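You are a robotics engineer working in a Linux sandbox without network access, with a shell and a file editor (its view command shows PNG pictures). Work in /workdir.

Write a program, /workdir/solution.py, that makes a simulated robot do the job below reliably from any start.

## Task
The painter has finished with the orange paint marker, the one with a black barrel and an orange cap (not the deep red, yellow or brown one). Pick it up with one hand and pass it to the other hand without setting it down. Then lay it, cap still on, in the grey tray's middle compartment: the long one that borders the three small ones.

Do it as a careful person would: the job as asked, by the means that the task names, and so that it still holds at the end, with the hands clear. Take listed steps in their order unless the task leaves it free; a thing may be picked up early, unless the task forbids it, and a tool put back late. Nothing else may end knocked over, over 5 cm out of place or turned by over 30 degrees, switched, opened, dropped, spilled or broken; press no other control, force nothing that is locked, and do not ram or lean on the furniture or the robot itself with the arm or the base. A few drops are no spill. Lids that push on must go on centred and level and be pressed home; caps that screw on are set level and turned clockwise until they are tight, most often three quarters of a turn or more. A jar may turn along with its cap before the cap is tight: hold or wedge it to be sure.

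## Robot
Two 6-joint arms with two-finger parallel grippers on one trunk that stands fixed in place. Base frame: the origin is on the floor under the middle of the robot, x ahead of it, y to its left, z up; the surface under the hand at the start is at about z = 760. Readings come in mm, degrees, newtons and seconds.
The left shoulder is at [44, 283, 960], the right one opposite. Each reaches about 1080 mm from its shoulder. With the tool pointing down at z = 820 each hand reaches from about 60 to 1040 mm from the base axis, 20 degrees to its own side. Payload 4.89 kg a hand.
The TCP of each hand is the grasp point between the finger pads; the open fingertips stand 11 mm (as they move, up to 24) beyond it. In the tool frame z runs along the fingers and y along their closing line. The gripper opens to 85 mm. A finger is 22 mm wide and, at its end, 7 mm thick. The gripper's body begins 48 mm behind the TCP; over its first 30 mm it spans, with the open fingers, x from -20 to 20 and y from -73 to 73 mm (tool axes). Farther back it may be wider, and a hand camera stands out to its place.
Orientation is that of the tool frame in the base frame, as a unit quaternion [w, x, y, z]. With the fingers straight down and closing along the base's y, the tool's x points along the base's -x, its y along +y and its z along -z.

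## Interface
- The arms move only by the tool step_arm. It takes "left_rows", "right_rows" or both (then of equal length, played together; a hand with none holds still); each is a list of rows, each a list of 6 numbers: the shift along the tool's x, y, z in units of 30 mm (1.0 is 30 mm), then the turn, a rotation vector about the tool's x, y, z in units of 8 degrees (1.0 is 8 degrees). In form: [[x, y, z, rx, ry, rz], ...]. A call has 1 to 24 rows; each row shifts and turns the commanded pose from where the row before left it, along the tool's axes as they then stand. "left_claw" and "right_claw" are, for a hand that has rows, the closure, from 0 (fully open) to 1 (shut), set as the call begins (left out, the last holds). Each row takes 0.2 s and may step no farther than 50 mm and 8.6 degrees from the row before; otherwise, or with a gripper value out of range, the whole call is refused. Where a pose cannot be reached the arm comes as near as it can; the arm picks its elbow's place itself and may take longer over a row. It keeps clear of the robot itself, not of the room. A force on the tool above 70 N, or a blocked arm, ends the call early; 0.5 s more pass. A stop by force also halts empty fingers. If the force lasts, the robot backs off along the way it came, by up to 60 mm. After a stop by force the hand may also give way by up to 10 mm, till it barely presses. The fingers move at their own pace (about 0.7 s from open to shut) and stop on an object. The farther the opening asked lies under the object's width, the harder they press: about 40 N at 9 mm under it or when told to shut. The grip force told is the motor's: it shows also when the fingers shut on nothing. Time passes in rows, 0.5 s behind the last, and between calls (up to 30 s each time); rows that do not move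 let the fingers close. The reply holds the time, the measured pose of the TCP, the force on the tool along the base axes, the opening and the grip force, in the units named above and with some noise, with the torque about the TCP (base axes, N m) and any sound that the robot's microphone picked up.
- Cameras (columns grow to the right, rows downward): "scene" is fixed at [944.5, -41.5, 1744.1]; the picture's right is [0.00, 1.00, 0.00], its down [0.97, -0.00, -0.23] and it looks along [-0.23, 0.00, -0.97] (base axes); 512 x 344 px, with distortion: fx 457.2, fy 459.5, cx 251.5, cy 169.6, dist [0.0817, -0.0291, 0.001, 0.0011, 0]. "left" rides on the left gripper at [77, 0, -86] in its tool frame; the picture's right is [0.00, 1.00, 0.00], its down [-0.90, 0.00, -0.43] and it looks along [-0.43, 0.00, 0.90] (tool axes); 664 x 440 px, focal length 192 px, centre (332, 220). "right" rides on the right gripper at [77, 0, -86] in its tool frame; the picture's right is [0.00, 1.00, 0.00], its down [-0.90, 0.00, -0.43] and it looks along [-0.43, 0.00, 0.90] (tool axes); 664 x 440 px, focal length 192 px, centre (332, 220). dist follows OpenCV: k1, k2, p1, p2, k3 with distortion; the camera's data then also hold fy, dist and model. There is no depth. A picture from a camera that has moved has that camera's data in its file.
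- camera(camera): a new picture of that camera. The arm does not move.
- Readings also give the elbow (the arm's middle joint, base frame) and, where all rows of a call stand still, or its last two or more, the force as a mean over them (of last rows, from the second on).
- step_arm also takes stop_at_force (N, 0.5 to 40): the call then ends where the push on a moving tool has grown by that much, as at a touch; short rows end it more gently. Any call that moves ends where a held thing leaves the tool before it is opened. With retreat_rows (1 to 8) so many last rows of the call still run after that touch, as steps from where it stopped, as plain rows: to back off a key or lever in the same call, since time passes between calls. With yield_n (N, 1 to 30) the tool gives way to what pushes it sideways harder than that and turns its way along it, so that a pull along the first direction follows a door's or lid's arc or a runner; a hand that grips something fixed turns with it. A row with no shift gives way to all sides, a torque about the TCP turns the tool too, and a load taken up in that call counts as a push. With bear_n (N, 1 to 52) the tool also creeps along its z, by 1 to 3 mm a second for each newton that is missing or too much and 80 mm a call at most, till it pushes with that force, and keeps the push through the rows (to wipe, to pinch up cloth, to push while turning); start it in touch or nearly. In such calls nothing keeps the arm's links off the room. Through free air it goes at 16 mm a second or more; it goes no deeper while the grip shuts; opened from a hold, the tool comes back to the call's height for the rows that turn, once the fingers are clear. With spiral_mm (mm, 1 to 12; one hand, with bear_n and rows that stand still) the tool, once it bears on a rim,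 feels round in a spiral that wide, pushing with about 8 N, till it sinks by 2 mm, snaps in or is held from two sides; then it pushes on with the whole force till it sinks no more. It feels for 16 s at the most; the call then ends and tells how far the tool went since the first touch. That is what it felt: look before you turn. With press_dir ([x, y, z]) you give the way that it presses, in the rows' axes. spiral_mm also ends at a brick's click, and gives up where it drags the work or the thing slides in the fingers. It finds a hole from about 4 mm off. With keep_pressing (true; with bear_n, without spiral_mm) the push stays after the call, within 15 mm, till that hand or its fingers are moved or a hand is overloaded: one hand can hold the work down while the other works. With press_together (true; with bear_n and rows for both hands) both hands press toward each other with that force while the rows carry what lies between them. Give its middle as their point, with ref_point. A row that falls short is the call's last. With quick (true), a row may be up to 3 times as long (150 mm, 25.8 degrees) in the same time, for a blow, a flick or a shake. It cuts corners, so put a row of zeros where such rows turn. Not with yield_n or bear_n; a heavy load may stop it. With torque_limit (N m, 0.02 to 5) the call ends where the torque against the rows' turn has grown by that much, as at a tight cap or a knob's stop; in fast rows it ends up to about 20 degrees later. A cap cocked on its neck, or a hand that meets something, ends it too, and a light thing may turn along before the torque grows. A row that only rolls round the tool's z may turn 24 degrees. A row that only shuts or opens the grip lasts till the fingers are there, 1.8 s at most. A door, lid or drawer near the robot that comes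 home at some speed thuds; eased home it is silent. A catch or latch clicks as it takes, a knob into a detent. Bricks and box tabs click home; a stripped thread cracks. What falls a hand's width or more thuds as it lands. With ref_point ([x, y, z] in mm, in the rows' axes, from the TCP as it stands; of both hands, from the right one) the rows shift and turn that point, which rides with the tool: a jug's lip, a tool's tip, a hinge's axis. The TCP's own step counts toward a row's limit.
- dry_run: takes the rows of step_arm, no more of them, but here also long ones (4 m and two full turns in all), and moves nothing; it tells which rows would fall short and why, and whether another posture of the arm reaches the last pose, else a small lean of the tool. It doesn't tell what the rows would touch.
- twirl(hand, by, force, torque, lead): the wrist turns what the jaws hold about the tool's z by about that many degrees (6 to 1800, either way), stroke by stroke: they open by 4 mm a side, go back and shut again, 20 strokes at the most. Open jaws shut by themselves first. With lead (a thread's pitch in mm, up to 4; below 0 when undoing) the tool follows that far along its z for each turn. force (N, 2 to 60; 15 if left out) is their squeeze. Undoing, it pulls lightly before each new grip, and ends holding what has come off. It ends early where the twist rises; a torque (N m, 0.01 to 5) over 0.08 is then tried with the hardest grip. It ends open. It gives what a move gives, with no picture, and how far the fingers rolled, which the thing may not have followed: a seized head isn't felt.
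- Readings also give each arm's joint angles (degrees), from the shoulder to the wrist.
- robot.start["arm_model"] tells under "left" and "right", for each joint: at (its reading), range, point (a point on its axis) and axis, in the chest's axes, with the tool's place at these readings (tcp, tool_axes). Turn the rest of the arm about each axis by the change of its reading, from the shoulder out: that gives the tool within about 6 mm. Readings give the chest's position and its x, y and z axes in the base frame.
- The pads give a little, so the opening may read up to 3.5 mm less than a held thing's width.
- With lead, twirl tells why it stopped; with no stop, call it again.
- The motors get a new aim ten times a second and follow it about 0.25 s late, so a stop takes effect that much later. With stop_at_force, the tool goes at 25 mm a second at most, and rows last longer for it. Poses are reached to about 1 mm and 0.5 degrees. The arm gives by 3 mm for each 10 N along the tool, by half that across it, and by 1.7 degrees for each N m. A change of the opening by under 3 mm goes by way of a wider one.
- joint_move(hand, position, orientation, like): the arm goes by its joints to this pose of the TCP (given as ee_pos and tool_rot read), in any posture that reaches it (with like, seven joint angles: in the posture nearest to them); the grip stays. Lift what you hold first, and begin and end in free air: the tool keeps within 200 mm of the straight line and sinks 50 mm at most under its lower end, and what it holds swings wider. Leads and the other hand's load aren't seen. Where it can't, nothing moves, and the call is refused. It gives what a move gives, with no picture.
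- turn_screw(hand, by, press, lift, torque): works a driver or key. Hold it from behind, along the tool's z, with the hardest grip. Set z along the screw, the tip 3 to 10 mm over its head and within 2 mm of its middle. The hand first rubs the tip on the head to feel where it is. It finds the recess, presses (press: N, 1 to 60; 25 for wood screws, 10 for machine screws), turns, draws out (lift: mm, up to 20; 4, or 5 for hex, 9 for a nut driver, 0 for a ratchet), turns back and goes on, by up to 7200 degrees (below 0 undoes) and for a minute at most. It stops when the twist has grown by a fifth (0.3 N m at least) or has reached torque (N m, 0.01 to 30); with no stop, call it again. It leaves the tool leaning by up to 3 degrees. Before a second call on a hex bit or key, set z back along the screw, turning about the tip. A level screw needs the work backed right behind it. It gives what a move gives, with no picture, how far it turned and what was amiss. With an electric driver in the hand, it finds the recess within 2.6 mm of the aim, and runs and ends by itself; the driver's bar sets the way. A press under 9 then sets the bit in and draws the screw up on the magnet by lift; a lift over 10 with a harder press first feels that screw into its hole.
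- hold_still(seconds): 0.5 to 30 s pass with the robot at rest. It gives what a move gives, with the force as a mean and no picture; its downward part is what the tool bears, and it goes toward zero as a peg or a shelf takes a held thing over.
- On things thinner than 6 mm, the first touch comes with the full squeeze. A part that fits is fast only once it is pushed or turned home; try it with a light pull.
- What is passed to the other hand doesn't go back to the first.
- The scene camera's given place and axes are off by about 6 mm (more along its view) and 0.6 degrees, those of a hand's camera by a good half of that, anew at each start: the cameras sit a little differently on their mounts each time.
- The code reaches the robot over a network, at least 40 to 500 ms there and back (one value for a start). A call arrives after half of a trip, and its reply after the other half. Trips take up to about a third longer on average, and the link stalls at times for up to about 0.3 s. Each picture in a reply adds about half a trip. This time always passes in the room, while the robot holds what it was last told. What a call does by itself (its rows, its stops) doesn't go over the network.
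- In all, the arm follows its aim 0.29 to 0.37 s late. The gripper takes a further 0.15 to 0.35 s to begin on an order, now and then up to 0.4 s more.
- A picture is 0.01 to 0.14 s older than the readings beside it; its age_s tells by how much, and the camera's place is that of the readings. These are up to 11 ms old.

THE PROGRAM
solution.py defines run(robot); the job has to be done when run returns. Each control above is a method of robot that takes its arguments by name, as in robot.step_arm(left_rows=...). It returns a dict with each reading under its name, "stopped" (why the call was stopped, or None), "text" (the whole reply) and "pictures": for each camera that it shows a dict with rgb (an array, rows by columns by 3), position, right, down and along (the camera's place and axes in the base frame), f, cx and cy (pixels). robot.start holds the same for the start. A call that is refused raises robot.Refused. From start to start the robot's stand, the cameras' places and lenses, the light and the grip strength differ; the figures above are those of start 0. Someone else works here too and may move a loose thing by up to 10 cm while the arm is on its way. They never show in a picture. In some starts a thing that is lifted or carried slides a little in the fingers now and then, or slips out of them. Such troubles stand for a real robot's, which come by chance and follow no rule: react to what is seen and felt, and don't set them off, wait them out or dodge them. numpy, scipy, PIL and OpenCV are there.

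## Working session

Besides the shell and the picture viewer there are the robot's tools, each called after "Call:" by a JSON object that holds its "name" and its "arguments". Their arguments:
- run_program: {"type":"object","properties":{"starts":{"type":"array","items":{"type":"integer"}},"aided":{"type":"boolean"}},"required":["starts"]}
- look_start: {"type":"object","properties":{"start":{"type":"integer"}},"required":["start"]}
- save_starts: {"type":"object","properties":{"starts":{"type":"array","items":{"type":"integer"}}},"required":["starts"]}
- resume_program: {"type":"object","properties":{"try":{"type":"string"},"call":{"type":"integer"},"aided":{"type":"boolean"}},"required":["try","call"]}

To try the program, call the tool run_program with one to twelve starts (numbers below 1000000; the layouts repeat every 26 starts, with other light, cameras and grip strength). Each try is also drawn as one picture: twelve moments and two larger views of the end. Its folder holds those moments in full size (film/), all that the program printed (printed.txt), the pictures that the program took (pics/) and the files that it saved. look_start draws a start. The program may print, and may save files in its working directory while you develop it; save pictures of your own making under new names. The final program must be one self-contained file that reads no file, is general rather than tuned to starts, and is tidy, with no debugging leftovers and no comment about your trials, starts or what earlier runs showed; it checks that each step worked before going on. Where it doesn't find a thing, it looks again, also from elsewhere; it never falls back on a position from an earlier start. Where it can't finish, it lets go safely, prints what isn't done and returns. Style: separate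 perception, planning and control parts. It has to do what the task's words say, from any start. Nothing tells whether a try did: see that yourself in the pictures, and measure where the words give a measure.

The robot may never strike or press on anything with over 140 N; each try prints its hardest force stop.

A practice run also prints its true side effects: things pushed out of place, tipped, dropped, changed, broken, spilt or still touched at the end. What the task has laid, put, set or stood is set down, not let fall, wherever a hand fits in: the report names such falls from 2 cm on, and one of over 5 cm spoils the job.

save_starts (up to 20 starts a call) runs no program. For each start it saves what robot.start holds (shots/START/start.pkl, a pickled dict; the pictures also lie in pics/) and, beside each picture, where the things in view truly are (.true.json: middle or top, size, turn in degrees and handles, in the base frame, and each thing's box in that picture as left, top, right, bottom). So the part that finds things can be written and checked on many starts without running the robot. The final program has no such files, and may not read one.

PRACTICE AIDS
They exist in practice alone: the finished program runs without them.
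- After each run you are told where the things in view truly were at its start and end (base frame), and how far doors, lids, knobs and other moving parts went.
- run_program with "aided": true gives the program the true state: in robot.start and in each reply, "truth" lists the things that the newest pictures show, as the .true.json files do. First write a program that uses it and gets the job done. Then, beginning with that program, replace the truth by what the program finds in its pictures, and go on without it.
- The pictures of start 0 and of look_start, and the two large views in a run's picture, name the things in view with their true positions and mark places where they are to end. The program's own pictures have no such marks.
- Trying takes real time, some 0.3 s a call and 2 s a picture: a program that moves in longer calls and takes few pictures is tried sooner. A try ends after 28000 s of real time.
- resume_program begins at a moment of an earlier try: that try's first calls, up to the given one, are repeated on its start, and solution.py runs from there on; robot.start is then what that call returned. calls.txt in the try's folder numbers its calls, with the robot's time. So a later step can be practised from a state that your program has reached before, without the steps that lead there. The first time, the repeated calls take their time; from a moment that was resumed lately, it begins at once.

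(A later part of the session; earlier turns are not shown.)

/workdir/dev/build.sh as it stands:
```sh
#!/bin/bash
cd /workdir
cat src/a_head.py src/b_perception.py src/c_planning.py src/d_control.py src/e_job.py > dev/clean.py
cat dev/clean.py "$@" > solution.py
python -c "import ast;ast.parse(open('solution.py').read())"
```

View /workdir/dev/a.png

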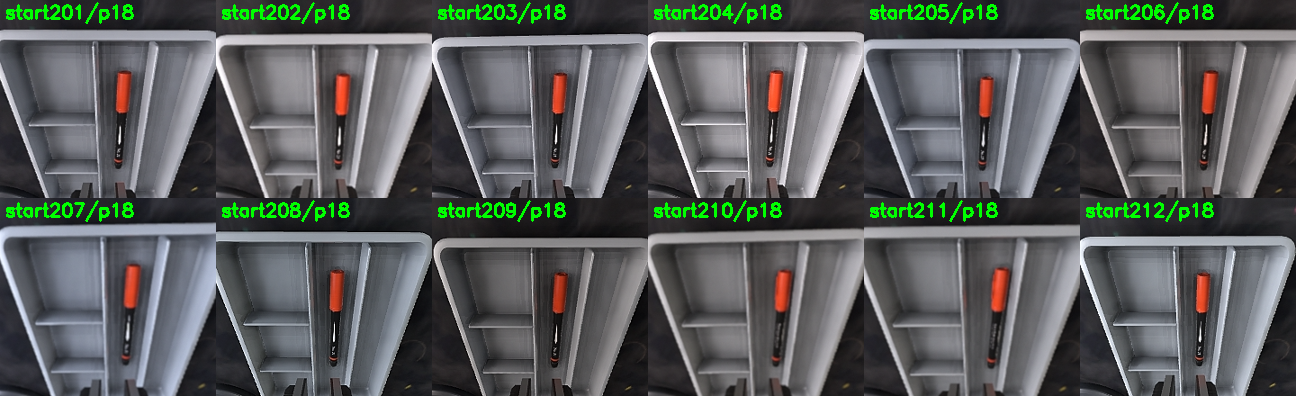

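```bash
cd /workdir && dev/build.sh && wc -l solution.py && cat solution.py | sed -n 1,420p
```

```text
1102 solution.py
"""Pick up the orange paint marker, pass it to the other hand and lay it in the tray.

Lengths are in mm and angles in degrees, in the robot's base frame unless said otherwise.
The file has four parts: perception, planning, control, and the job that strings them together.
"""
from dataclasses import dataclass, replace
from itertools import product

import cv2
import numpy as np
from scipy.optimize import least_squares
from scipy.spatial.transform import Rotation

TABLE_Z = 760.0
UP = np.array([0.0, 0.0, 1.0])

# The marker. Stations are distances from its tail, towards the cap.
BARREL_RADIUS = 6.1
CAP_RADIUS = 7.2
RING_STATION = 16.5
CAP_START, CAP_MIDDLE, MARKER_LENGTH = 90.0, 110.0, 130.0
LYING_Z = TABLE_Z + 7.0

# The tray, in its own frame: x along the long compartments, y away from the three small ones.
TRAY_HALF_LENGTH, TRAY_HALF_WIDTH = 120.0, 95.0
TRAY_RIM_WIDTH = 6.5
TRAY_FLOOR_Z, TRAY_TOP_Z = TABLE_Z + 4.0, TABLE_Z + 35.0
LONG_DIVIDERS_Y = (-9.5, 42.0)
CROSS_DIVIDERS_X = (-38.0, 38.0)
COMPARTMENT_HALF_LENGTH = 106.0

# The gripper, while it is nearly shut.
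FINGER_REACH = 24.0
FULL_OPENING = 85.0


def direction(heading):
    """The level unit vector that is turned by `heading` from the base's x axis."""
    return np.array([np.cos(np.radians(heading)), np.sin(np.radians(heading)), 0.0])


def heading_of(vector):
    return float(np.degrees(np.arctan2(vector[1], vector[0])))


def nearest_turn(angle, reference):
    """`angle`, give or take whole turns, as near to `reference` as it can be."""
    return reference + (angle - reference + 180.0) % 360.0 - 180.0


def unit(vector):
    return vector / np.linalg.norm(vector)


def at_height(point, z):
    return np.array([point[0], point[1], z], float)


@dataclass(frozen=True)
class Pose:
    """A pose of the tool.

    With all angles zero the fingers point down and the hand's camera is on the robot's side.
    `heading` turns the hand about the vertical, `roll` about its heading, and `lean` tips the
    fingers ahead, about their closing line.
    """
    point: np.ndarray
    heading: float = 0.0
    lean: float = 0.0
    roll: float = 0.0

    @classmethod
    def of(cls, point, rotation, near_heading):
        heading, roll, pitch = rotation.as_euler("ZXY", degrees=True)
        return cls(point, nearest_turn(heading, near_heading), nearest_turn(180.0 - pitch, 0.0), roll)

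    @property
    def angles(self):
        return np.array([self.heading, self.lean, self.roll])

    @property
    def rotation(self):
        return Rotation.from_euler("ZXY", [self.heading, self.roll, 180.0 - self.lean], degrees=True)

    @property
    def axes(self):
        return self.rotation.as_matrix()

    def shifted(self, offset):
        return replace(self, point=self.point + offset)

    def backed_off(self, distance):
        return self.shifted(-distance * self.axes[:, 2])

    def withdrawn_to(self, z):
        """Raised to the height `z` at least, in the plane of the pads."""
        closing = self.axes[:, 1]
        way = UP - closing[2] * closing
        return self.shifted(way * max(z - self.point[2], 0.0) / way[2])

    def towards(self, other, share):
        return Pose(self.point + share * (other.point - self.point),
                    *(self.angles + share * (other.angles - self.angles)))

    def gap_to(self, other):
        """The distance and, roughly, the turn between two poses."""
        return np.linalg.norm(other.point - self.point), np.linalg.norm(other.angles - self.angles)


@dataclass(frozen=True)
class Marker:
    tail: np.ndarray
    axis: np.ndarray

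    def at(self, station):
        return self.tail + np.multiply.outer(station, self.axis)

    @property
    def ends(self):
        return self.at(np.array([0.0, MARKER_LENGTH]))

    def level_distance_to(self, other):
        return float(np.linalg.norm((self.ends - other.ends)[:, :2], axis=1).max())


@dataclass(frozen=True)
class Grip:
    """How the marker sits between the pads.

    It crosses their middle at `station`, `depth` behind the fingertips. `sense` is 1 if the cap
    points away from the hand's camera, else -1. `lean` is the hand's when the marker is level.
    """
    station: float
    sense: int
    lean: float = 0.0
    depth: float = 6.0

    @classmethod
    def of(cls, marker, pose):
        tail, axis = (marker.tail - pose.point) @ pose.axes, marker.axis @ pose.axes
        sense, station = (1 if axis[0] < 0 else -1), -tail[0] / axis[0]
        lean = np.degrees(np.arctan2(sense * axis[2], -sense * axis[0]))
        return cls(station, sense, lean, FINGER_REACH - tail[2] - station * axis[2])

    def marker(self, pose):
        """Where the marker is when the hand is at `pose`."""
        lean = np.radians(self.lean)
        axis = pose.axes @ [-np.cos(lean), 0.0, np.sin(lean)] * self.sense
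        return Marker(pose.backed_off(self.depth - FINGER_REACH).point - self.station * axis, axis)


@dataclass(frozen=True)
class Tray:
    centre: np.ndarray
    heading: float

    def local(self, points):
        """The x and y of `points` in the tray's frame."""
        axes = np.array([direction(self.heading), direction(self.heading + 90.0)])
        return (points - self.centre) @ axes.T

    @property
    def compartment(self):
        """The middle of the floor of the long compartment next to the small ones."""
        aside = np.mean(LONG_DIVIDERS_Y) * direction(self.heading + 90.0)
        return at_height(self.centre + aside, TRAY_FLOOR_Z)


# ----------------------------------------------------------------------------------------------
# Perception
# ----------------------------------------------------------------------------------------------

class View:
    """A picture with the geometry of its camera.

    `mount` corrects the camera's stated place: a shift and a turn, both in its own axes.
    """

    def __init__(self, picture, on_hand, mount=np.zeros(6)):
        self.picture, self.on_hand = picture, on_hand
        self.rgb = np.asarray(picture["rgb"])
        stated = np.array([picture["right"], picture["down"], picture["along"]], float).T
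        self.origin = np.array(picture["position"], float) + stated @ mount[:3]
        self.axes = stated @ Rotation.from_rotvec(mount[3:], degrees=True).as_matrix()
        self.focal = np.array([picture["f"], picture.get("fy", picture["f"])], float)
        self.centre = np.array([picture["cx"], picture["cy"]], float)
        self.dist = np.array(picture.get("dist", np.zeros(5)), float)

    def _distortion(self, flat):
        k1, k2, p1, p2, k3 = self.dist
        x, y = np.clip(flat[..., 0], -1, 1), np.clip(flat[..., 1], -1, 1)
        r2 = x * x + y * y
        radial = r2 * (k1 + r2 * (k2 + r2 * k3))
        return np.stack([x * radial + 2 * p1 * x * y + p2 * (r2 + 2 * x * x),
                         y * radial + 2 * p2 * x * y + p1 * (r2 + 2 * y * y)], -1)

    def project(self, points):
        local = (points - self.origin) @ self.axes
        flat = local[..., :2] / np.maximum(local[..., 2:], 1e-3)
        if self.dist.any():
            flat = flat + self._distortion(flat)
        return flat * self.focal + self.centre

    def on_level(self, pixels, z):
        """Where the rays through `pixels` meet the level `z`."""
        flat = seen = (pixels - self.centre) / self.focal
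        for _ in range(4 if self.dist.any() else 0):
            flat = seen - self._distortion(flat)
        rays = np.concatenate([flat, np.ones_like(flat[..., :1])], -1) @ self.axes.T
        return self.origin + rays * (z - self.origin[2]) / np.minimum(rays[..., 2:], -1e-3)

    def looks_down_on(self, points, spread):
        """Whether `points` lie no farther aside than `spread` times their depth below the camera."""
        offset = points - self.origin
        return np.linalg.norm(offset[..., :2], axis=-1) < -spread * offset[..., 2]

    def is_open(self, pixels):
        """Which pixels lie in the picture and can't be covered by the camera's own gripper."""
        height, width = self.rgb.shape[:2]
        inside = np.all((pixels >= 1) & (pixels <= [width - 2, height - 2]), -1)
        if self.on_hand:
            flat = (pixels - self.centre) / self.focal
            inside &= flat[..., 1] < 0.04 + 0.6 * np.maximum(np.abs(flat[..., 0]) - 0.47, 0.0)
        return inside

    def sample(self, image, points):
        """The values of `image` at a 2D array of points; NaN where they aren't in open view."""
        pixels = self.project(points)
        values = cv2.remap(image.astype(np.float32), np.clip(pixels, -9, 9999).astype(np.float32),
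                           None, cv2.INTER_LINEAR)
        values[~self.is_open(pixels)] = np.nan
        return values

    @property
    def log_brightness(self):
        return np.log(cv2.cvtColor(self.rgb, cv2.COLOR_RGB2GRAY) + 10.0)


def level_grid(centre, half_size, step):
    """A square, level grid of points around `centre`: x grows with the row, y with the column."""
    ticks = np.arange(-int(half_size / step), int(half_size / step) + 1) * step
    x, y = np.meshgrid(ticks, ticks, indexing="ij")
    return centre + np.stack([x, y, np.zeros_like(x)], -1)


def barest_spot(view, spots):
    """Of `spots`, the one around which the table is plainest."""
    def clutter(spot):
        top = view.sample(view.log_brightness, level_grid(at_height(spot, TABLE_Z), 100, 4.0))
        return np.std(np.nan_to_num(top, nan=0.0))
    return min(spots, key=clutter)


# --- How a hand's camera sits on its mount

def table_texture(view, grid):
    """The table as seen from straight above, at even contrast, and where that can be trusted."""
    top = view.sample(view.log_brightness, grid)
    trusted = np.isfinite(top) & view.looks_down_on(grid, 1.5)
    trusted = cv2.erode(trusted.astype(np.uint8), np.ones((29, 29)))
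    top = np.nan_to_num(top, nan=4.0)
    detail = cv2.GaussianBlur(top, (0, 0), 1.5) - cv2.GaussianBlur(top, (0, 0), 7)
    detail /= np.sqrt(cv2.GaussianBlur(detail * detail, (0, 0), 9) + 4e-4)
    return np.clip(128 + 50 * detail, 0, 255).astype(np.uint8), trusted


def match_table_spots(first, second, grid):
    """The pixels at which two views show the same spots of the table."""
    (top_a, trusted_a), (top_b, trusted_b) = table_texture(first, grid), table_texture(second, grid)
    spots = cv2.goodFeaturesToTrack(top_a, 150, 0.05, 12, mask=trusted_a & trusted_b, blockSize=9)
    if spots is None:
        return np.zeros((0, 2)), np.zeros((0, 2))
    window = dict(winSize=(25, 25), maxLevel=1)
    there, found, _ = cv2.calcOpticalFlowPyrLK(top_a, top_b, spots, None, **window)
    back, refound, _ = cv2.calcOpticalFlowPyrLK(top_b, top_a, there, None, **window)
    good = (found & refound).ravel().astype(bool) & (np.linalg.norm(back - spots, axis=-1).ravel() < 0.4)

    def points(cells):
        return grid[0, 0] + np.pad(cells[good, 0, ::-1], ((0, 0), (0, 1)))

    return first.project(points(spots)), second.project(points(there))


def estimate_mount(pictures, table_spot):
    """The mount correction that makes pictures from several poses agree; None if none does."""
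    grid = level_grid(table_spot, 260, 1.0)
    views = [View(picture, True) for picture in pictures]
    matches = [(i, j, *match_table_spots(views[i], views[j], grid))
               for i in range(len(views)) for j in range(i)]

    def mismatch(mount):
        moved = [View(picture, True, mount) for picture in pictures]
        return np.concatenate([moved[j].project(moved[i].on_level(a, TABLE_Z)) - b
                               for i, j, a, b in matches])

    def residuals(mount):
        return np.r_[mismatch(mount).ravel(), mount[:3] / 6.0, mount[3:] / 0.6]

    mount = np.zeros(6)
    for loss in ("soft_l1", "cauchy"):
        mount = least_squares(residuals, mount, loss=loss, f_scale=0.5).x
    agreeing = np.linalg.norm(mismatch(mount), axis=1) < 1.0
    return mount if agreeing.sum() >= max(40, 0.5 * len(agreeing)) else None


# --- The marker: an orange cap, a black barrel and an orange ring near the tail

OUTLINE_NORMALS = np.array([direction(angle)[:2] for angle in range(0, 360, 15)]).T


@dataclass(frozen=True)
class Patch:
    """A connected patch of pixels that have the cap's hue.

    It is a `fringe` if it is only the edge of something red or yellow.
    """
    centre: np.ndarray
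    extent: np.ndarray
    area: int
    colour: np.ndarray
    fringe: bool

    @property
    def hue(self):
        return hue_of(self.colour)

    @property
    def chroma(self):
        return self.colour[0] - self.colour[2]

    @property
    def saturation(self):
        return self.chroma / self.colour[0]


@dataclass(frozen=True)
class Sighting:
    """The marker's orange parts in one view, and where that view alone puts the marker."""
    view: View
    cap: Patch
    ring: Patch = None
    marker: Marker = None


def hue_of(rgb):
    """0 for pure red, 1 for pure yellow."""
    return (rgb[..., 1] - rgb[..., 2]) / np.maximum(rgb[..., 0] - rgb[..., 2], 1.0)


def without_colour_cast(rgb):
    """The picture with its dark parts, the table and the grippers, made neutral."""
    rgb = rgb.astype(np.float32)
    brightest = rgb.max(-1)
    dark = np.median(rgb[(brightest > 15) & (brightest <= max(np.median(brightest), 90))], axis=0)
    return rgb * np.clip(dark[0] / np.maximum(dark, 1.0), 0.9, 1.4).astype(np.float32)


def orange_patches(view):
    rgb = without_colour_cast(view.rgb)
    chroma = rgb[..., 0] - rgb[..., 2]
    hue = hue_of(cv2.GaussianBlur(rgb, (0, 0), 0.7))
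    warm = (chroma > 20) & (chroma > 0.3 * rgb[..., 0])
    orange = warm & (hue > 0.08) & (hue < 0.36)
    _, warm_labels, warm_boxes, _ = cv2.connectedComponentsWithStats(warm.astype(np.uint8))
    _, labels, boxes, _ = cv2.connectedComponentsWithStats(orange.astype(np.uint8))
    patches = []
    for label in 1 + np.flatnonzero(boxes[1:, cv2.CC_STAT_AREA] >= 3):
        left, top, width, height, area = boxes[label]
        if min(left, top) == 0 or left + width == rgb.shape[1] or top + height == rgb.shape[0]:
            continue
        box = np.s_[top:top + height, left:left + width]
        warm_area = warm_boxes[warm_labels[box][labels[box] == label][0], cv2.CC_STAT_AREA]
        strength = np.where(labels[box] == label, chroma[box], 0)
        peak = np.percentile(strength[strength > 0], 80)
        body = (strength > 0.45 * peak).astype(np.uint8)
        trimmed = cv2.morphologyEx(np.pad(body, 1), cv2.MORPH_OPEN, np.ones((3, 3)))[1:-1, 1:-1]
        rows, columns = np.nonzero(trimmed if trimmed.sum() > max(30, 0.7 * body.sum()) else body)
        pixels = np.c_[columns + left, rows + top]
        patches.append(Patch(centre=np.average(pixels, axis=0, weights=strength[rows, columns]),
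                             extent=(pixels @ OUTLINE_NORMALS).max(0) + 0.4, area=len(pixels),
                             colour=np.median(rgb[box][strength >= 0.85 * peak], axis=0),
                             fringe=area < 0.4 * warm_area))
    return patches


def cap_outline(marker, view):
    """Pixels round the cap's tip, and round the half of its mouth that the barrel doesn't hide."""
    side = unit(np.cross(marker.axis, view.origin - marker.tail))
    circle = OUTLINE_NORMALS.T @ np.array([side, np.cross(side, marker.axis)])
    return view.project(np.r_[marker.at(CAP_START) + CAP_RADIUS * circle[:len(circle) // 2 + 1],
                              marker.at(MARKER_LENGTH) + 0.9 * CAP_RADIUS * circle])


def surface_pixel(marker, view, station):
    """The pixel at the middle of what `view` shows of the barrel at `station`."""
    towards = view.origin - marker.at(station)
    outwards = unit(towards - (towards @ marker.axis) * marker.axis)
    return view.project(marker.at(station) + 0.75 * BARREL_RADIUS * outwards)


def cap_misfit(marker, sighting):
    return sighting.cap.extent - (cap_outline(marker, sighting.view) @ OUTLINE_NORMALS).max(0)


def fit_marker(sightings, guess, constraints):
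    """The marker that best explains the sightings and keeps `constraints(marker)` small."""
    def build(change):
        axis = unit(guess.axis + change[3:] / 100.0)
        return Marker(guess.at(CAP_MIDDLE) + change[:3] - CAP_MIDDLE * axis, axis)

    def residuals(change):
        marker = build(change)
        parts = [constraints(marker), change / 200.0]
        for sighting in sightings:
            parts.append(0.5 * cap_misfit(marker, sighting))
            if sighting.ring is not None:
                miss = sighting.ring.centre - surface_pixel(marker, sighting.view, RING_STATION)
                parts.append(np.tile(0.7 * miss, 4))
        return np.concatenate(parts)
```

```bash
cd /workdir && sed -n 420,780p solution.py
```

```text
    return build(least_squares(residuals, np.zeros(6), loss="soft_l1", max_nfev=40).x)


def lies_on_table(marker):
    return np.array([(marker.at(MARKER_LENGTH / 2)[2] - LYING_Z) / 3.0, marker.axis[2] / 0.015])


def lies_between_pads(expected, pose):
    """Constraints for a marker that a hand at `pose` holds, somewhere near `expected`."""
    def constraints(marker):
        aside = (marker.ends - pose.point) @ pose.axes[:, 1]
        return np.r_[aside / 0.7, (marker.ends - expected.ends).ravel() / 25.0]
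    return constraints


def outline_error(marker, sighting):
    """How badly the cap's outline is met, as a share of the cap's width in the picture."""
    view = sighting.view
    width = 2 * CAP_RADIUS * view.focal[0] / ((marker.at(CAP_MIDDLE) - view.origin) @ view.axes[:, 2])
    return float(np.mean(np.abs(cap_misfit(marker, sighting))) / (abs(width) + 3.0))


def has_dark_barrel(marker, sighting):
    """Whether the barrel is black along most of its length, at least beside its white lettering."""
    view = sighting.view
    side = unit(np.cross(marker.axis, view.origin - marker.tail))
    middle = marker.at(np.linspace(RING_STATION + 8, CAP_START - 8, 12))
    pixels = view.project(np.array([middle + offset * side for offset in (-4.0, -2.0, 0.0, 2.0, 4.0)]))
    brightness = view.rgb.max(-1).astype(np.float32)
    values = cv2.remap(brightness, pixels.astype(np.float32), None, cv2.INTER_LINEAR)
    return np.median(values.min(0)) < 0.4 * sighting.cap.colour[0]


def is_cap_coloured(patch):
    """Vivid orange: neither the red cap's hue nor the brown cap's dullness."""
    return 0.12 < patch.hue < 0.3 and patch.saturation > 0.55 and patch.chroma > 107


def marker_through(view, cap, ring):
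    """A marker that fits between two patches, each end on the table or the tray's rim; or None."""
    for cap_z, ring_z in product((LYING_Z, TRAY_TOP_Z + CAP_RADIUS), repeat=2):
        cap_point = view.on_level(cap.centre, cap_z)
        span = cap_point - view.on_level(ring.centre, ring_z)
        if 0.7 < np.linalg.norm(span) / (CAP_MIDDLE - RING_STATION) < 1.3:
            return Marker(cap_point - CAP_MIDDLE * unit(span), unit(span))
    return None


def sight_marker(view):
    """The marker as it lies in `view`; None if cap and ring aren't both seen."""
    patches = orange_patches(view)
    caps = [patch for patch in patches if patch.area >= 25 and is_cap_coloured(patch)
            and view.looks_down_on(view.on_level(patch.centre, LYING_Z), 1.7)]
    best, best_cost = None, 0.2
    for cap, ring in product(caps, patches):
        guess = marker_through(view, cap, ring)
        if guess is None or ring.fringe or ring.area > 0.5 * cap.area:
            continue
        sighting = Sighting(view, cap, ring)
        marker = fit_marker([sighting], guess, lies_on_table)
        ring_miss = np.linalg.norm(ring.centre - surface_pixel(marker, view, RING_STATION))
        lift = marker.at(MARKER_LENGTH / 2)[2] - LYING_Z
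        cost = outline_error(marker, sighting) + 0.03 * ring_miss + 0.001 * abs(lift)
        if cost < best_cost and -15 < lift < 50 and has_dark_barrel(marker, sighting):
            best, best_cost = replace(sighting, marker=marker), cost
    return best


def locate_marker(sightings):
    """Where the marker lies: flat on the table, unless the views agree that it is propped up."""
    free = fit_marker(sightings, sightings[-1].marker, lambda marker: np.zeros(0))
    if len(sightings) > 1 and free.ends[:, 2].max() > LYING_Z + 18.0:
        return free
    return fit_marker(sightings, sightings[-1].marker, lies_on_table)


def explains(marker, sightings):
    return all(outline_error(marker, sighting) < 0.18 for sighting in sightings)


def patch_near(view, patches, marker, station, slack):
    """The patch that lies within `slack` mm of where `view` should show `station`; or None."""
    pixel = surface_pixel(marker, view, station)
    limit = slack * view.focal[0] / np.linalg.norm(marker.at(station) - view.origin)
    close = [patch for patch in patches if np.linalg.norm(patch.centre - pixel) < limit]
    return min(close, key=lambda patch: np.linalg.norm(patch.centre - pixel), default=None)


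def shows_marker_at(view, marker):
    """Whether the ring or the cap is where it should be. The gripper may hide either."""
    patches = [patch for patch in orange_patches(view) if not patch.fringe]
    return any(patch_near(view, patches, marker, station, slack) is not None
               for station, slack in ((RING_STATION, 6.0), (CAP_MIDDLE, 10.0)))


def find_held_marker(view, expected, pose):
    """The marker in a hand at `pose`, where it may have slid from `expected`; or None."""
    patches = [patch for patch in orange_patches(view) if 0.1 < patch.hue < 0.32]
    area = cv2.contourArea(cv2.convexHull(cap_outline(expected, view).astype(np.float32)))
    caps = [patch for patch in patches if 0.2 * area < patch.area < 5 * area and patch.saturation > 0.55]
    cap = patch_near(view, caps, expected, CAP_MIDDLE, 60.0)
    if cap is None:
        return None
    sighting = Sighting(view, cap)
    marker = fit_marker([sighting], expected, lies_between_pads(expected, pose))
    return marker if outline_error(marker, sighting) < 0.12 else None


# --- The tray: a light rim and four dividers, matched as a line drawing

def tray_lines():
    """Each line as (axis it runs along, offset across it, start, end, outward side or 0)."""
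    end_rim, side_rim = TRAY_HALF_LENGTH - TRAY_RIM_WIDTH / 2, TRAY_HALF_WIDTH - TRAY_RIM_WIDTH / 2
    lines = [(0, side * side_rim, -100, 100, side) for side in (-1, 1)]
    lines += [(1, side * end_rim, -75, 75, side) for side in (-1, 1)]
    lines += [(0, y, -100, 100, 0) for y in LONG_DIVIDERS_Y]
    return lines + [(1, x, -75, LONG_DIVIDERS_Y[0] - 3, 0) for x in CROSS_DIVIDERS_X]


def tray_scores(top, step):
    """For each cell of a top view: how well a tray fits that is centred there, along the rows."""
    total, seen, length = np.zeros_like(top), np.zeros_like(top), 0.0
    for axis, offset, start, end, outward in tray_lines():
        def slid(image, distance, along):
            return np.roll(image, -int(round(distance / step)), axis=along)

        def brighter_than(distance, scale):
            return np.tanh(np.maximum(top - slid(top, distance, 1 - axis), 0) / scale)

        if outward:
            response = np.sqrt(brighter_than(6 * outward, 0.8) * brighter_than(-6 * outward, 0.25))
        else:
            response = np.minimum(brighter_than(5, 0.2), brighter_than(-5, 0.2))
        cells = int((end - start) / step) | 1
        kernel = (1, cells) if axis == 0 else (cells, 1)
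        for store, values in ((total, np.nan_to_num(response)), (seen, np.isfinite(response))):
            summed = cv2.boxFilter(values.astype(np.float32), -1, kernel, normalize=False)
            store += slid(slid(summed, offset, 1 - axis), (start + end) / 2, axis)
        length += cells
    return total / np.maximum(seen, 0.45 * length)


def match_tray(view, centre, reach, headings, step):
    """The best fitting tray within `reach` of `centre`, and its score from 0 to 1."""
    centre = at_height(centre, TRAY_TOP_Z - 1.5)
    top = view.sample(view.log_brightness, level_grid(centre, reach + 165, step))
    middle, span = len(top) // 2, int(reach / step)
    best_score, best = -1.0, None
    for heading in headings:
        turn = cv2.getRotationMatrix2D((middle, middle), -heading, 1.0)
        scores = tray_scores(cv2.warpAffine(top, turn, top.shape, borderValue=np.nan), step)
        window = scores[middle - span:middle + span + 1, middle - span:middle + span + 1]
        row, column = np.unravel_index(np.argmax(window), window.shape)
        if window[row, column] > best_score:
            shift = (row - span) * direction(heading) + (column - span) * direction(heading + 90)
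            best_score, best = float(window[row, column]), Tray(centre + step * shift, float(heading))
    return best, best_score


def refine_tray(view, tray):
    """The tray close to where it is believed to be, and its score."""
    turns = np.arange(-4, 4.1, 1.0)
    tray, _ = match_tray(view, tray.centre, 20, np.r_[turns, turns + 180] + tray.heading, 1.5)
    return match_tray(view, tray.centre, 4, tray.heading + np.arange(-1, 1.1, 0.25), 0.5)


def find_tray(view, centre, reach):
    """The tray anywhere within `reach` of `centre`, and its score."""
    tray, _ = match_tray(view, centre, reach, np.arange(-90, 90, 4), 3.0)
    return refine_tray(view, tray)




# ----------------------------------------------------------------------------------------------
# Planning. `side` is 1 for the left hand and -1 for the right.
# ----------------------------------------------------------------------------------------------

SHOULDER_X, SHOULDER_Y = 44.0, 283.0
WRIST_RANGE = 168.0

TRAVEL_Z = TABLE_Z + 120.0      # of an empty hand's TCP
CARRY_Z = TRAY_TOP_Z + 20.0     # of the marker: clear of the tray, and not far to fall
HOVER_HEIGHTS = (100.0, 45.0)

# The hands meet in a V about the marker, so that their bodies stay apart.
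HAND_OVER_ROLL, HAND_OVER_LEAN, HAND_OVER_SPACING, HAND_OVER_DEPTH = 45.0, 25.0, 55.0, 9.0
LAYING_LEANS = (12.0, 32.0)     # the wrist stays on the robot's side, the camera above the rim


def neutral_heading(side, point):
    """The heading at which the wrist is in the middle of its range."""
    return heading_of(point - np.array([SHOULDER_X, side * SHOULDER_Y, 0.0]))


def grip_pose(side, marker, grip, roll=0.0):
    """The pose in which a hand holds `marker` with `grip`, as nearly as its wrist allows."""
    spot, ahead = marker.at(grip.station), grip.sense * marker.axis
    neutral = neutral_heading(side, spot)
    heading = neutral + np.clip(nearest_turn(heading_of(ahead) - neutral, 0.0), -WRIST_RANGE, WRIST_RANGE)
    slope = Rotation.from_rotvec(np.arcsin(ahead[2]) * direction(heading - 90.0))
    pose = Pose.of(spot, slope * Pose(spot, heading, grip.lean, roll).rotation, heading)
    return pose.backed_off(FINGER_REACH - grip.depth)


def giver_grips(side, marker):
    """Grips by the tail, which leave the rest of the barrel to the other hand; best first."""
    return [Grip(station, 1, lean) for lean in (0.0, 12.0) for station in (15.0, 6.0, 22.0)]


def taker_grips(side, marker):
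    """Grips with which the marker can be laid in the tray; best first."""
    outwards = direction(neutral_heading(side, marker.tail))
    sense = 1 if marker.axis @ outwards > 0 else -1
    return [Grip(MARKER_LENGTH / 2 - sense * offset, sense, lean)
            for offset in (7.0, -10.0, 45.0) for lean in LAYING_LEANS]


def park_pose(side):
    return Pose(np.array([500.0, side * 330.0, TABLE_Z + 170.0]))


def calibration_spot(side):
    return np.array([620.0, side * 230.0, TABLE_Z])


def calibration_poses(side):
    """Three looks at the same patch of the table."""
    above = calibration_spot(side) + 140.0 * UP
    return [Pose(above, -45.0), Pose(above + [40.0, 0.0, 0.0], 0.0, 25.0), Pose(above, 45.0)]


def sweep_poses(side):
    """Looks over a hand's half of the table, with the wrist kept back from what stands on it."""
    return [Pose(np.array([x, side * y, TABLE_Z + 200.0]), 0.0, lean)
            for x, lean in ((780.0, 22.0), (580.0, 0.0)) for y in (60.0, 280.0)]


def tray_heading(side, tray):
    """The way along the tray's compartments that leads away from the robot."""
    neutral = neutral_heading(side, tray.centre)
    return neutral + nearest_turn(2.0 * (tray.heading - neutral), 0.0) / 2.0


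def tray_survey_poses(side, tray):
    """Two looks along the compartments, so that the dividers hide nothing on their floors."""
    heading = tray_heading(side, tray)
    return [Pose(at_height(tray.centre - back * direction(heading), TABLE_Z + height), heading, lean)
            for back, height, lean in ((100.0, 150.0, 28.0), (35.0, 140.0, 16.0))]


def hand_over_spots(side):
    return [np.array([x, side * y, CARRY_Z]) for x in (560.0, 600.0) for y in (40.0, 80.0, 120.0)]


def offer_pose(side, grip, spot):
    """The giver holds the marker level at `spot`, with its cap towards the other hand."""
    axis = direction(-90.0 * side)
    return grip_pose(side, Marker(spot - 0.5 * MARKER_LENGTH * axis, axis), grip, -side * HAND_OVER_ROLL)


def taking_grip(giver_grip):
    return Grip(giver_grip.station + HAND_OVER_SPACING, -1, HAND_OVER_LEAN, HAND_OVER_DEPTH)


def taking_pose(side, marker, grip):
    return grip_pose(side, marker, grip, side * HAND_OVER_ROLL)


def laying_pose(side, tray, grip, z):
    """The marker is at the height `z`, along the middle of the compartment, in its nearer part."""
    ahead = direction(tray_heading(side, tray))
    middle = at_height(tray.compartment, z) - (COMPARTMENT_HALF_LENGTH - MARKER_LENGTH / 2 - 20.0) * ahead
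    marker = Marker(middle - 0.5 * MARKER_LENGTH * grip.sense * ahead, grip.sense * ahead)
    return grip_pose(side, marker, replace(grip, lean=np.clip(grip.lean, *LAYING_LEANS)))


def lies_in_compartment(marker, tray):
    along, across = tray.local(marker.ends).T
    return bool(np.all(np.abs(along) < COMPARTMENT_HALF_LENGTH + 8.0)
                and np.all((across > LONG_DIVIDERS_Y[0]) & (across < LONG_DIVIDERS_Y[1]))
                and np.all(marker.ends[:, 2] < TRAY_FLOOR_Z + 20.0))


# ----------------------------------------------------------------------------------------------
# Control
# ----------------------------------------------------------------------------------------------

SHIFT_UNIT, TURN_UNIT, MOST_ROWS = 30.0, 8.0, 24
HOLDING_WIDTHS = (9.0, 17.0)
TOUCH_FORCE = 4.0
# Fingers that shut in one go would flick the marker's far end against its neighbours.
CLOSING_STEPS = (2 * BARREL_RADIUS + 3.3, 2 * BARREL_RADIUS + 0.1, 2 * BARREL_RADIUS - 3.1, 0.0)


class Trouble(Exception):
    """The job can't go on."""


class Setback(Exception):
    """A step went wrong, and may be tried again."""


def rows_along(path, step, turn_step=6.0):
    """The rows of step_arm that lead from the first pose of `path` through the others."""
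    poses = path[:1]
    for start, end in zip(path, path[1:]):
        distance, turn = start.gap_to(end)
        count = int(np.ceil(max(distance / step, turn / turn_step)))
        poses += [start.towards(end, (index + 1) / count) for index in range(count)]
    rows = [np.r_[(after.point - before.point) @ before.axes / SHIFT_UNIT,
                  (before.rotation.inv() * after.rotation).as_rotvec(degrees=True) / TURN_UNIT].tolist()
            for before, after in zip(poses, poses[1:])]
    return rows or [[0.0] * 6]


class Hand:
    """An arm with its gripper and camera. Both hands share one dict of the newest readings."""

    def __init__(self, robot, name, readings):
        self.robot, self.name, self.readings = robot, name, readings
        self.side = 1 if name == "left" else -1
        self.mount = np.zeros(6)
        self.grip = None
        self.aim = Pose(np.zeros(3))
        self.aim = self.pose

    @property
    def pose(self):
        w, x, y, z = self.readings[f"{self.name}_tool_rot"]
        point = np.array(self.readings[f"{self.name}_ee_pos"], float)
        return Pose.of(point, Rotation.from_quat([x, y, z, w]), self.aim.heading)

    @property
    def width(self):
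        return self.readings[f"{self.name}_grip_width"]

    @property
    def holds_marker(self):
        return HOLDING_WIDTHS[0] < self.width < HOLDING_WIDTHS[1]

    def look(self):
        return View(self.robot.camera(camera=self.name)["pictures"][self.name], True, self.mount)

    def can_reach(self, *path):
        rows = rows_along([self.aim, *path], step=300.0, turn_step=30.0)
        return "fall short" not in self.robot.dry_run(**{f"{self.name}_rows": rows})["text"]

    def check_grip(self):
        if self.grip is not None and not self.holds_marker:
            self.grip = None
            raise Setback(f"the marker slipped out of the {self.name} hand")

    def _step(self, rows, opening=None, **options):
        options[f"{self.name}_rows"] = rows
        if opening is not None:
            options[f"{self.name}_claw"] = 1.0 - opening / FULL_OPENING
        self.readings.update(self.robot.step_arm(**options))
        return self.readings["stopped"]
```

```bash
cd /workdir && sed -n 780,1102p solution.py
```

```text
    def _follow(self, path, step, **options):
        """Runs the path and keeps track of the commanded pose; tells why it was stopped, if it was."""
        rows = rows_along([self.aim, *path], step)
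        self.aim, stopped = path[-1], None
        while rows and not stopped:
            stopped = self._step(rows[:MOST_ROWS], **options)
            rows = rows[MOST_ROWS:]
        distance, turn = self.aim.gap_to(self.pose)
        self.aim = self.aim.towards(self.pose, 1.0 if stopped or distance > 6 or turn > 3 else 0.3)
        if stopped and self.grip is not None:
            self.readings.update(self.robot.hold_still(seconds=0.5))
        self.check_grip()
        return stopped

    def move(self, *path, step=35.0, opening=None):
        """Goes through the poses of `path`, which lead through free air."""
        stopped = self._follow(list(path), step, opening=opening)
        if stopped:
            raise Setback(f"the {self.name} arm was {stopped}")

    def feel_to(self, pose, force=TOUCH_FORCE):
        """Goes slowly to `pose`; tells whether a touch ended the move."""
        return bool(self._follow([pose], 5.0, stop_at_force=force))

    def travel(self, pose, opening=None):
        """Goes to `pose`, high enough to clear what lies on the table. The fingers move up there."""
        if opening is not None and self.aim.point[2] < TRAVEL_Z - 40.0:
            self.move(self.aim.withdrawn_to(TRAVEL_Z))
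        self.move(self.aim.withdrawn_to(TRAVEL_Z), pose.withdrawn_to(TRAVEL_Z), pose, opening=opening)

    def park(self):
        if self.aim.gap_to(park_pose(self.side))[0] > 20.0:
            self.travel(park_pose(self.side))

    def close_on(self, grip):
        """Shuts the fingers; tells whether they now hold the marker."""
        for opening in CLOSING_STEPS:
            self._step([[0.0] * 6], opening=opening)
        self.grip = grip if self.holds_marker else None
        return self.holds_marker

    def release(self, opening):
        self.grip = None
        self._step([[0.0] * 6], opening=opening)


# ----------------------------------------------------------------------------------------------
# The job
# ----------------------------------------------------------------------------------------------

ATTEMPTS = 12
PICK_OPENING, TAKING_OPENING = 28.0, 34.0
RELEASE_PLAY = 4.5      # fingers that open wider would wedge in the compartment
TRAY_SEEN, TRAY_WELL_SEEN = 0.42, 0.5
WORKSPACE_CENTRE, WORKSPACE_REACH = np.array([750.0, 0.0, TABLE_Z]), 420.0


class Job:
    def __init__(self, robot):
        self.robot = robot
        readings = dict(robot.start)
        self.hands = [Hand(robot, name, readings) for name in ("left", "right")]
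        self.marker = None      # where it lies, while that is known
        self.tray = None
        self.failed_grips = []
        self.to_do = ["pass the marker from hand to hand", "lay it in the tray", "take the hands away"]

    def do(self):
        for hand in self.hands:
            self.calibrate(hand)
        self.tray, self.marker = self.search_tray(), self.search_marker()
        giver, taker = self.hands if self.marker.tail[1] > self.tray.centre[1] else self.hands[::-1]
        self.survey_tray(taker)
        self.keep_trying(self.pick_and_pass, giver, taker)
        self.keep_trying(self.put_away, taker)
        self.keep_trying(self.park_free_hands)

    def keep_trying(self, step, *hands):
        for _ in range(ATTEMPTS):
            try:
                if step(*hands):
                    self.to_do.pop(0)
                    return
            except Setback as setback:
                print(f"Trying again, as {setback}.")
        raise Trouble(f"{ATTEMPTS} attempts failed")

    def park_free_hands(self):
        for hand in self.hands:
            if hand.grip is None:
                hand.park()
        return True

    # --- Looking

    def scene(self):
        return View(self.robot.camera(camera="scene")["pictures"]["scene"], False)

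    def calibrate(self, hand):
        pictures = []
        for pose in calibration_poses(hand.side):
            hand.travel(pose, FULL_OPENING)
            pictures.append(hand.look().picture)
        mount = estimate_mount(pictures, calibration_spot(hand.side))
        if mount is not None:
            hand.mount = mount

    def views_of_table(self):
        """The fixed camera's view, then one after another from the free hands, and all once more."""
        for _ in range(2):
            self.park_free_hands()
            yield self.scene()
            for hand in [hand for hand in self.hands if hand.grip is None]:
                for pose in sweep_poses(hand.side):
                    hand.travel(pose, FULL_OPENING)
                    yield hand.look()
                hand.park()

    def search_marker(self):
        for view in self.views_of_table():
            sighting = sight_marker(view)
            if sighting is not None:
                self.park_free_hands()
                return sighting.marker
        raise Trouble("the orange marker is nowhere to be seen")

    def search_tray(self):
        for view in self.views_of_table():
            tray, score = find_tray(view, WORKSPACE_CENTRE, WORKSPACE_REACH)
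            if score > TRAY_SEEN:
                self.park_free_hands()
                return tray
        raise Trouble("the tray is nowhere to be seen")

    def update_tray(self, view):
        """Measures the tray in `view`, where it was or near by; tells whether it shows."""
        matches = [refine_tray(view, self.tray), find_tray(view, self.tray.centre, 130.0)]
        tray, score = max(matches, key=lambda match: match[1])
        if score > TRAY_WELL_SEEN:
            self.tray = tray
        return score > TRAY_WELL_SEEN

    def survey_tray(self, hand):
        """Measures the tray from near by, and returns the view."""
        for _ in range(3):
            hand.travel(tray_survey_poses(hand.side, self.tray)[0])
            view = hand.look()
            if self.update_tray(view):
                return view
            hand.park()
            self.tray = self.search_tray()
        raise Trouble("the tray can't be made out from near by")

    def measure_grip(self, holder, view):
        """Updates how the marker sits in `holder`; tells whether `view` shows it there."""
        holder.check_grip()
        marker = find_held_marker(view, holder.grip.marker(holder.pose), holder.pose)
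        if marker is not None:
            holder.grip = Grip.of(marker, holder.pose)
        return marker is not None

    # --- Picking up

    def choose_grip(self, hand, plan_grips):
        for grip in sorted(plan_grips(hand.side, self.marker), key=self.failed_grips.count):
            pose = grip_pose(hand.side, self.marker, grip)
            if hand.can_reach(pose.withdrawn_to(pose.point[2] + HOVER_HEIGHTS[0]), pose):
                return grip
        raise Trouble(f"the marker is out of the {hand.name} hand's reach")

    def home_in(self, hand, plan_grips):
        """Comes down over the marker, measuring it on the way. Returns the grip to take."""
        self.marker = self.marker or self.search_marker()
        grip, sightings = self.choose_grip(hand, plan_grips), []
        for height in HOVER_HEIGHTS:
            pose = grip_pose(hand.side, self.marker, grip)
            if sightings:
                hand.move(pose.withdrawn_to(pose.point[2] + height), step=20.0, opening=PICK_OPENING)
            else:
                hand.travel(pose.withdrawn_to(pose.point[2] + height), FULL_OPENING)
            expected, sighting = self.marker, sight_marker(hand.look())
            self.marker = sighting and sighting.marker
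            if sighting is None or self.marker.level_distance_to(expected) > 40.0:
                raise Setback("the marker isn't where it was seen")
            sightings.append(sighting)
        together = locate_marker(sightings)
        if not explains(together, sightings):
            raise Setback("the marker has moved between two looks")
        self.marker = together
        return grip

    def grasp(self, hand, grip):
        """Feels down till the fingertips touch what the marker lies on, shuts them and lifts."""
        marker = self.marker
        pose = grip_pose(hand.side, marker, replace(grip, depth=12.0))
        hand.move(pose.withdrawn_to(pose.point[2] + HOVER_HEIGHTS[-1]), step=15.0)
        if hand.feel_to(pose):
            hand.move(hand.aim.shifted(1.0 * UP))
        reached = Grip.of(marker, hand.pose)
        if reached.depth < 1.0:
            self.failed_grips.append(grip)
            raise Setback("something is in the fingers' way")
        if not shows_marker_at(hand.look(), marker):
            raise Setback("the marker isn't between the fingers")
        if not hand.close_on(reached):
            hand.release(PICK_OPENING)
            self.failed_grips.append(grip)
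            raise Setback("the fingers missed the marker")
        self.marker = None
        hand.move(hand.aim.withdrawn_to(hand.aim.point[2] + CARRY_Z - marker.ends[:, 2].min()), step=12.0)

    # --- Passing

    def pick_and_pass(self, giver, taker):
        if taker.grip is None:
            taker.park()
            if giver.grip is None:
                self.grasp(giver, self.home_in(giver, giver_grips))
            table = View(self.robot.start["pictures"]["scene"], False)
            spot = barest_spot(table, hand_over_spots(giver.side))
            giver.move(offer_pose(giver.side, giver.grip, spot), step=30.0)
            self.take_hold(giver, taker)
        giver.release(TAKING_OPENING)
        taker.check_grip()
        giver.park()
        return True

    def take_hold(self, giver, taker):
        def target():
            return taking_pose(taker.side, giver.grip.marker(giver.pose), taking_grip(giver.grip))

        taker.travel(target().backed_off(120.0), TAKING_OPENING)
        for distance in (70.0, 35.0):
            taker.move(target().backed_off(distance), step=20.0)
            if not self.measure_grip(giver, taker.look()):
                raise Setback("the cap doesn't show where it should be")
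        taker.move(target().backed_off(28.0))
        taker.feel_to(target())
        giver.check_grip()
        grip = Grip.of(giver.grip.marker(giver.pose), taker.pose)
        if grip.depth < 3.0 or not taker.close_on(grip):
            taker.release(TAKING_OPENING)
            raise Setback(f"the {taker.name} hand didn't get hold of the marker")

    # --- Laying down

    def put_away(self, hand):
        """Lays the marker down and tells whether it is in place; if not, picks it up again."""
        if hand.grip is not None:
            self.align_over_compartment(hand)
            self.lay(hand)
        if self.lies_in_place(hand):
            return True
        grip = self.home_in(hand, taker_grips)
        if lies_in_compartment(self.marker, self.tray):
            return True
        self.grasp(hand, grip)
        return False

    def align_over_compartment(self, hand):
        def target():
            return laying_pose(hand.side, self.tray, hand.grip, CARRY_Z)

        self.measure_grip(hand, hand.look())
        hand.move(target().shifted(-130.0 * direction(target().heading)), target(), step=30.0)
        for _ in range(5):
            view = hand.look()
            self.measure_grip(hand, view)
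            if not self.update_tray(view):
                self.survey_tray(hand)
                hand.travel(target())
                return
            distance, turn = hand.pose.gap_to(target())
            if distance < 7.0 and turn < 4.0:
                return
            hand.move(target(), step=20.0)
        raise Setback("the hand doesn't get over the compartment")

    def lay(self, hand):
        above = laying_pose(hand.side, self.tray, hand.grip, CARRY_Z)
        hand.move(above.shifted(-4.0 * UP))
        hand.feel_to(laying_pose(hand.side, self.tray, hand.grip, TRAY_FLOOR_Z))
        if hand.grip.marker(hand.pose).at(MARKER_LENGTH / 2)[2] > TRAY_FLOOR_Z + CAP_RADIUS + 15.0:
            hand.move(above, step=12.0)
            raise Setback("the hand met something above the compartment's floor")
        hand.release(hand.width + RELEASE_PLAY)
        hand.move(above, step=12.0)

    def lies_in_place(self, hand):
        """Looks from two places whether the marker, cap on, lies on the compartment's floor."""
        views = [self.survey_tray(hand)]
        hand.move(tray_survey_poses(hand.side, self.tray)[1])
        views.append(hand.look())
        sightings = [sighting for sighting in map(sight_marker, views) if sighting is not None]
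        if sightings:
            self.marker = locate_marker(sightings)
        return len(sightings) == len(views) and lies_in_compartment(self.marker, self.tray)

    # --- Giving up

    def let_go_safely(self):
        """Takes both hands out of the way; one that holds the marker sets it down first."""
        for hand in sorted(self.hands, key=lambda hand: hand.grip is not None):
            try:
                if hand.grip is not None:
                    height = hand.grip.marker(hand.pose).ends[:, 2].min() - TABLE_Z
                    hand.feel_to(hand.aim.shifted(-height * UP))
                    hand.release(hand.width + RELEASE_PLAY)
                hand.park()
            except (Setback, self.robot.Refused) as setback:
                print(f"The {hand.name} hand didn't get clear, as {setback}.")


def run(robot):
    job = Job(robot)
    try:
        job.do()
    except (Trouble, Setback, robot.Refused) as trouble:
        job.let_go_safely()
        print(f"Stopped, as {trouble}. Not done: {', '.join(job.to_do)}.")
    else:
        print("Done: the orange marker lies in the tray's middle compartment.")
```

```bash
cd /workdir && (python3 -m pyflakes solution.py 2>&1 | head; python3 -m pycodestyle --max-line-length=110 solution.py 2>&1 | head -20); awk 'length>108{print FILENAME": "FNR": "length}' solution.py; tail -5 src/b_perception.py | cat -A | tail -5; head -4 src/c_planning.py | cat -A; python3 - <<'E'
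import ast,re,collections
src=open('/workdir/solution.py').read()
t=ast.parse(src)
names=set()
for n in ast.walk(t):
    if isinstance(n,(ast.FunctionDef,ast.ClassDef)): names.add(n.name)
for n in t.body:
    if isinstance(n,ast.Assign):
        for x in ast.walk(n.targets[0]):
            if isinstance(x,ast.Name): names.add(x.id)
    if isinstance(n,(ast.Import,ast.ImportFrom)):
        for a in n.names: names.add(a.asname or a.name)
for k in sorted(names):
    c=len(re.findall(r'\b'+k+r'\b',src))
    if c<2: print('unused',k)
E
```

```text
python3.13: No module named pyflakes
python3.13: No module named pycodestyle
    """The tray anywhere within `reach` of `centre`, and its score."""$
    tray, _ = match_tray(view, centre, reach, np.arange(-90, 90, 4), 3.0)$
    return refine_tray(view, tray)$
$
$
$
$
# ----------------------------------------------------------------------------------------------$
# Planning. `side` is 1 for the left hand and -1 for the right.$
unused run
```

```bash
cd /workdir && python3 - <<'E'
p='src/b_perception.py'
s=open(p).read().rstrip('\n')+'\n'
open(p,'w').write(s)
E
dev/build.sh && python3 - <<'E'
import re
s=open('/workdir/solution.py').read()
print([s[:m.start()].count('\n') for m in re.finditer(r'\n{4,}',s)])
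compile(s,'s','exec')
print('open(' in s, 'pickle' in s, 'truth' in s)
E
md5sum solution.py
```

```text
[]
True False False
cf4b425e5e5c197f3f6bcdf0007fa402  solution.py
```

```bash
cd /workdir && grep -n "open(" solution.py
```

```text
217:    def is_open(self, pixels):
231:        values[~self.is_open(pixels)] = np.nan
```

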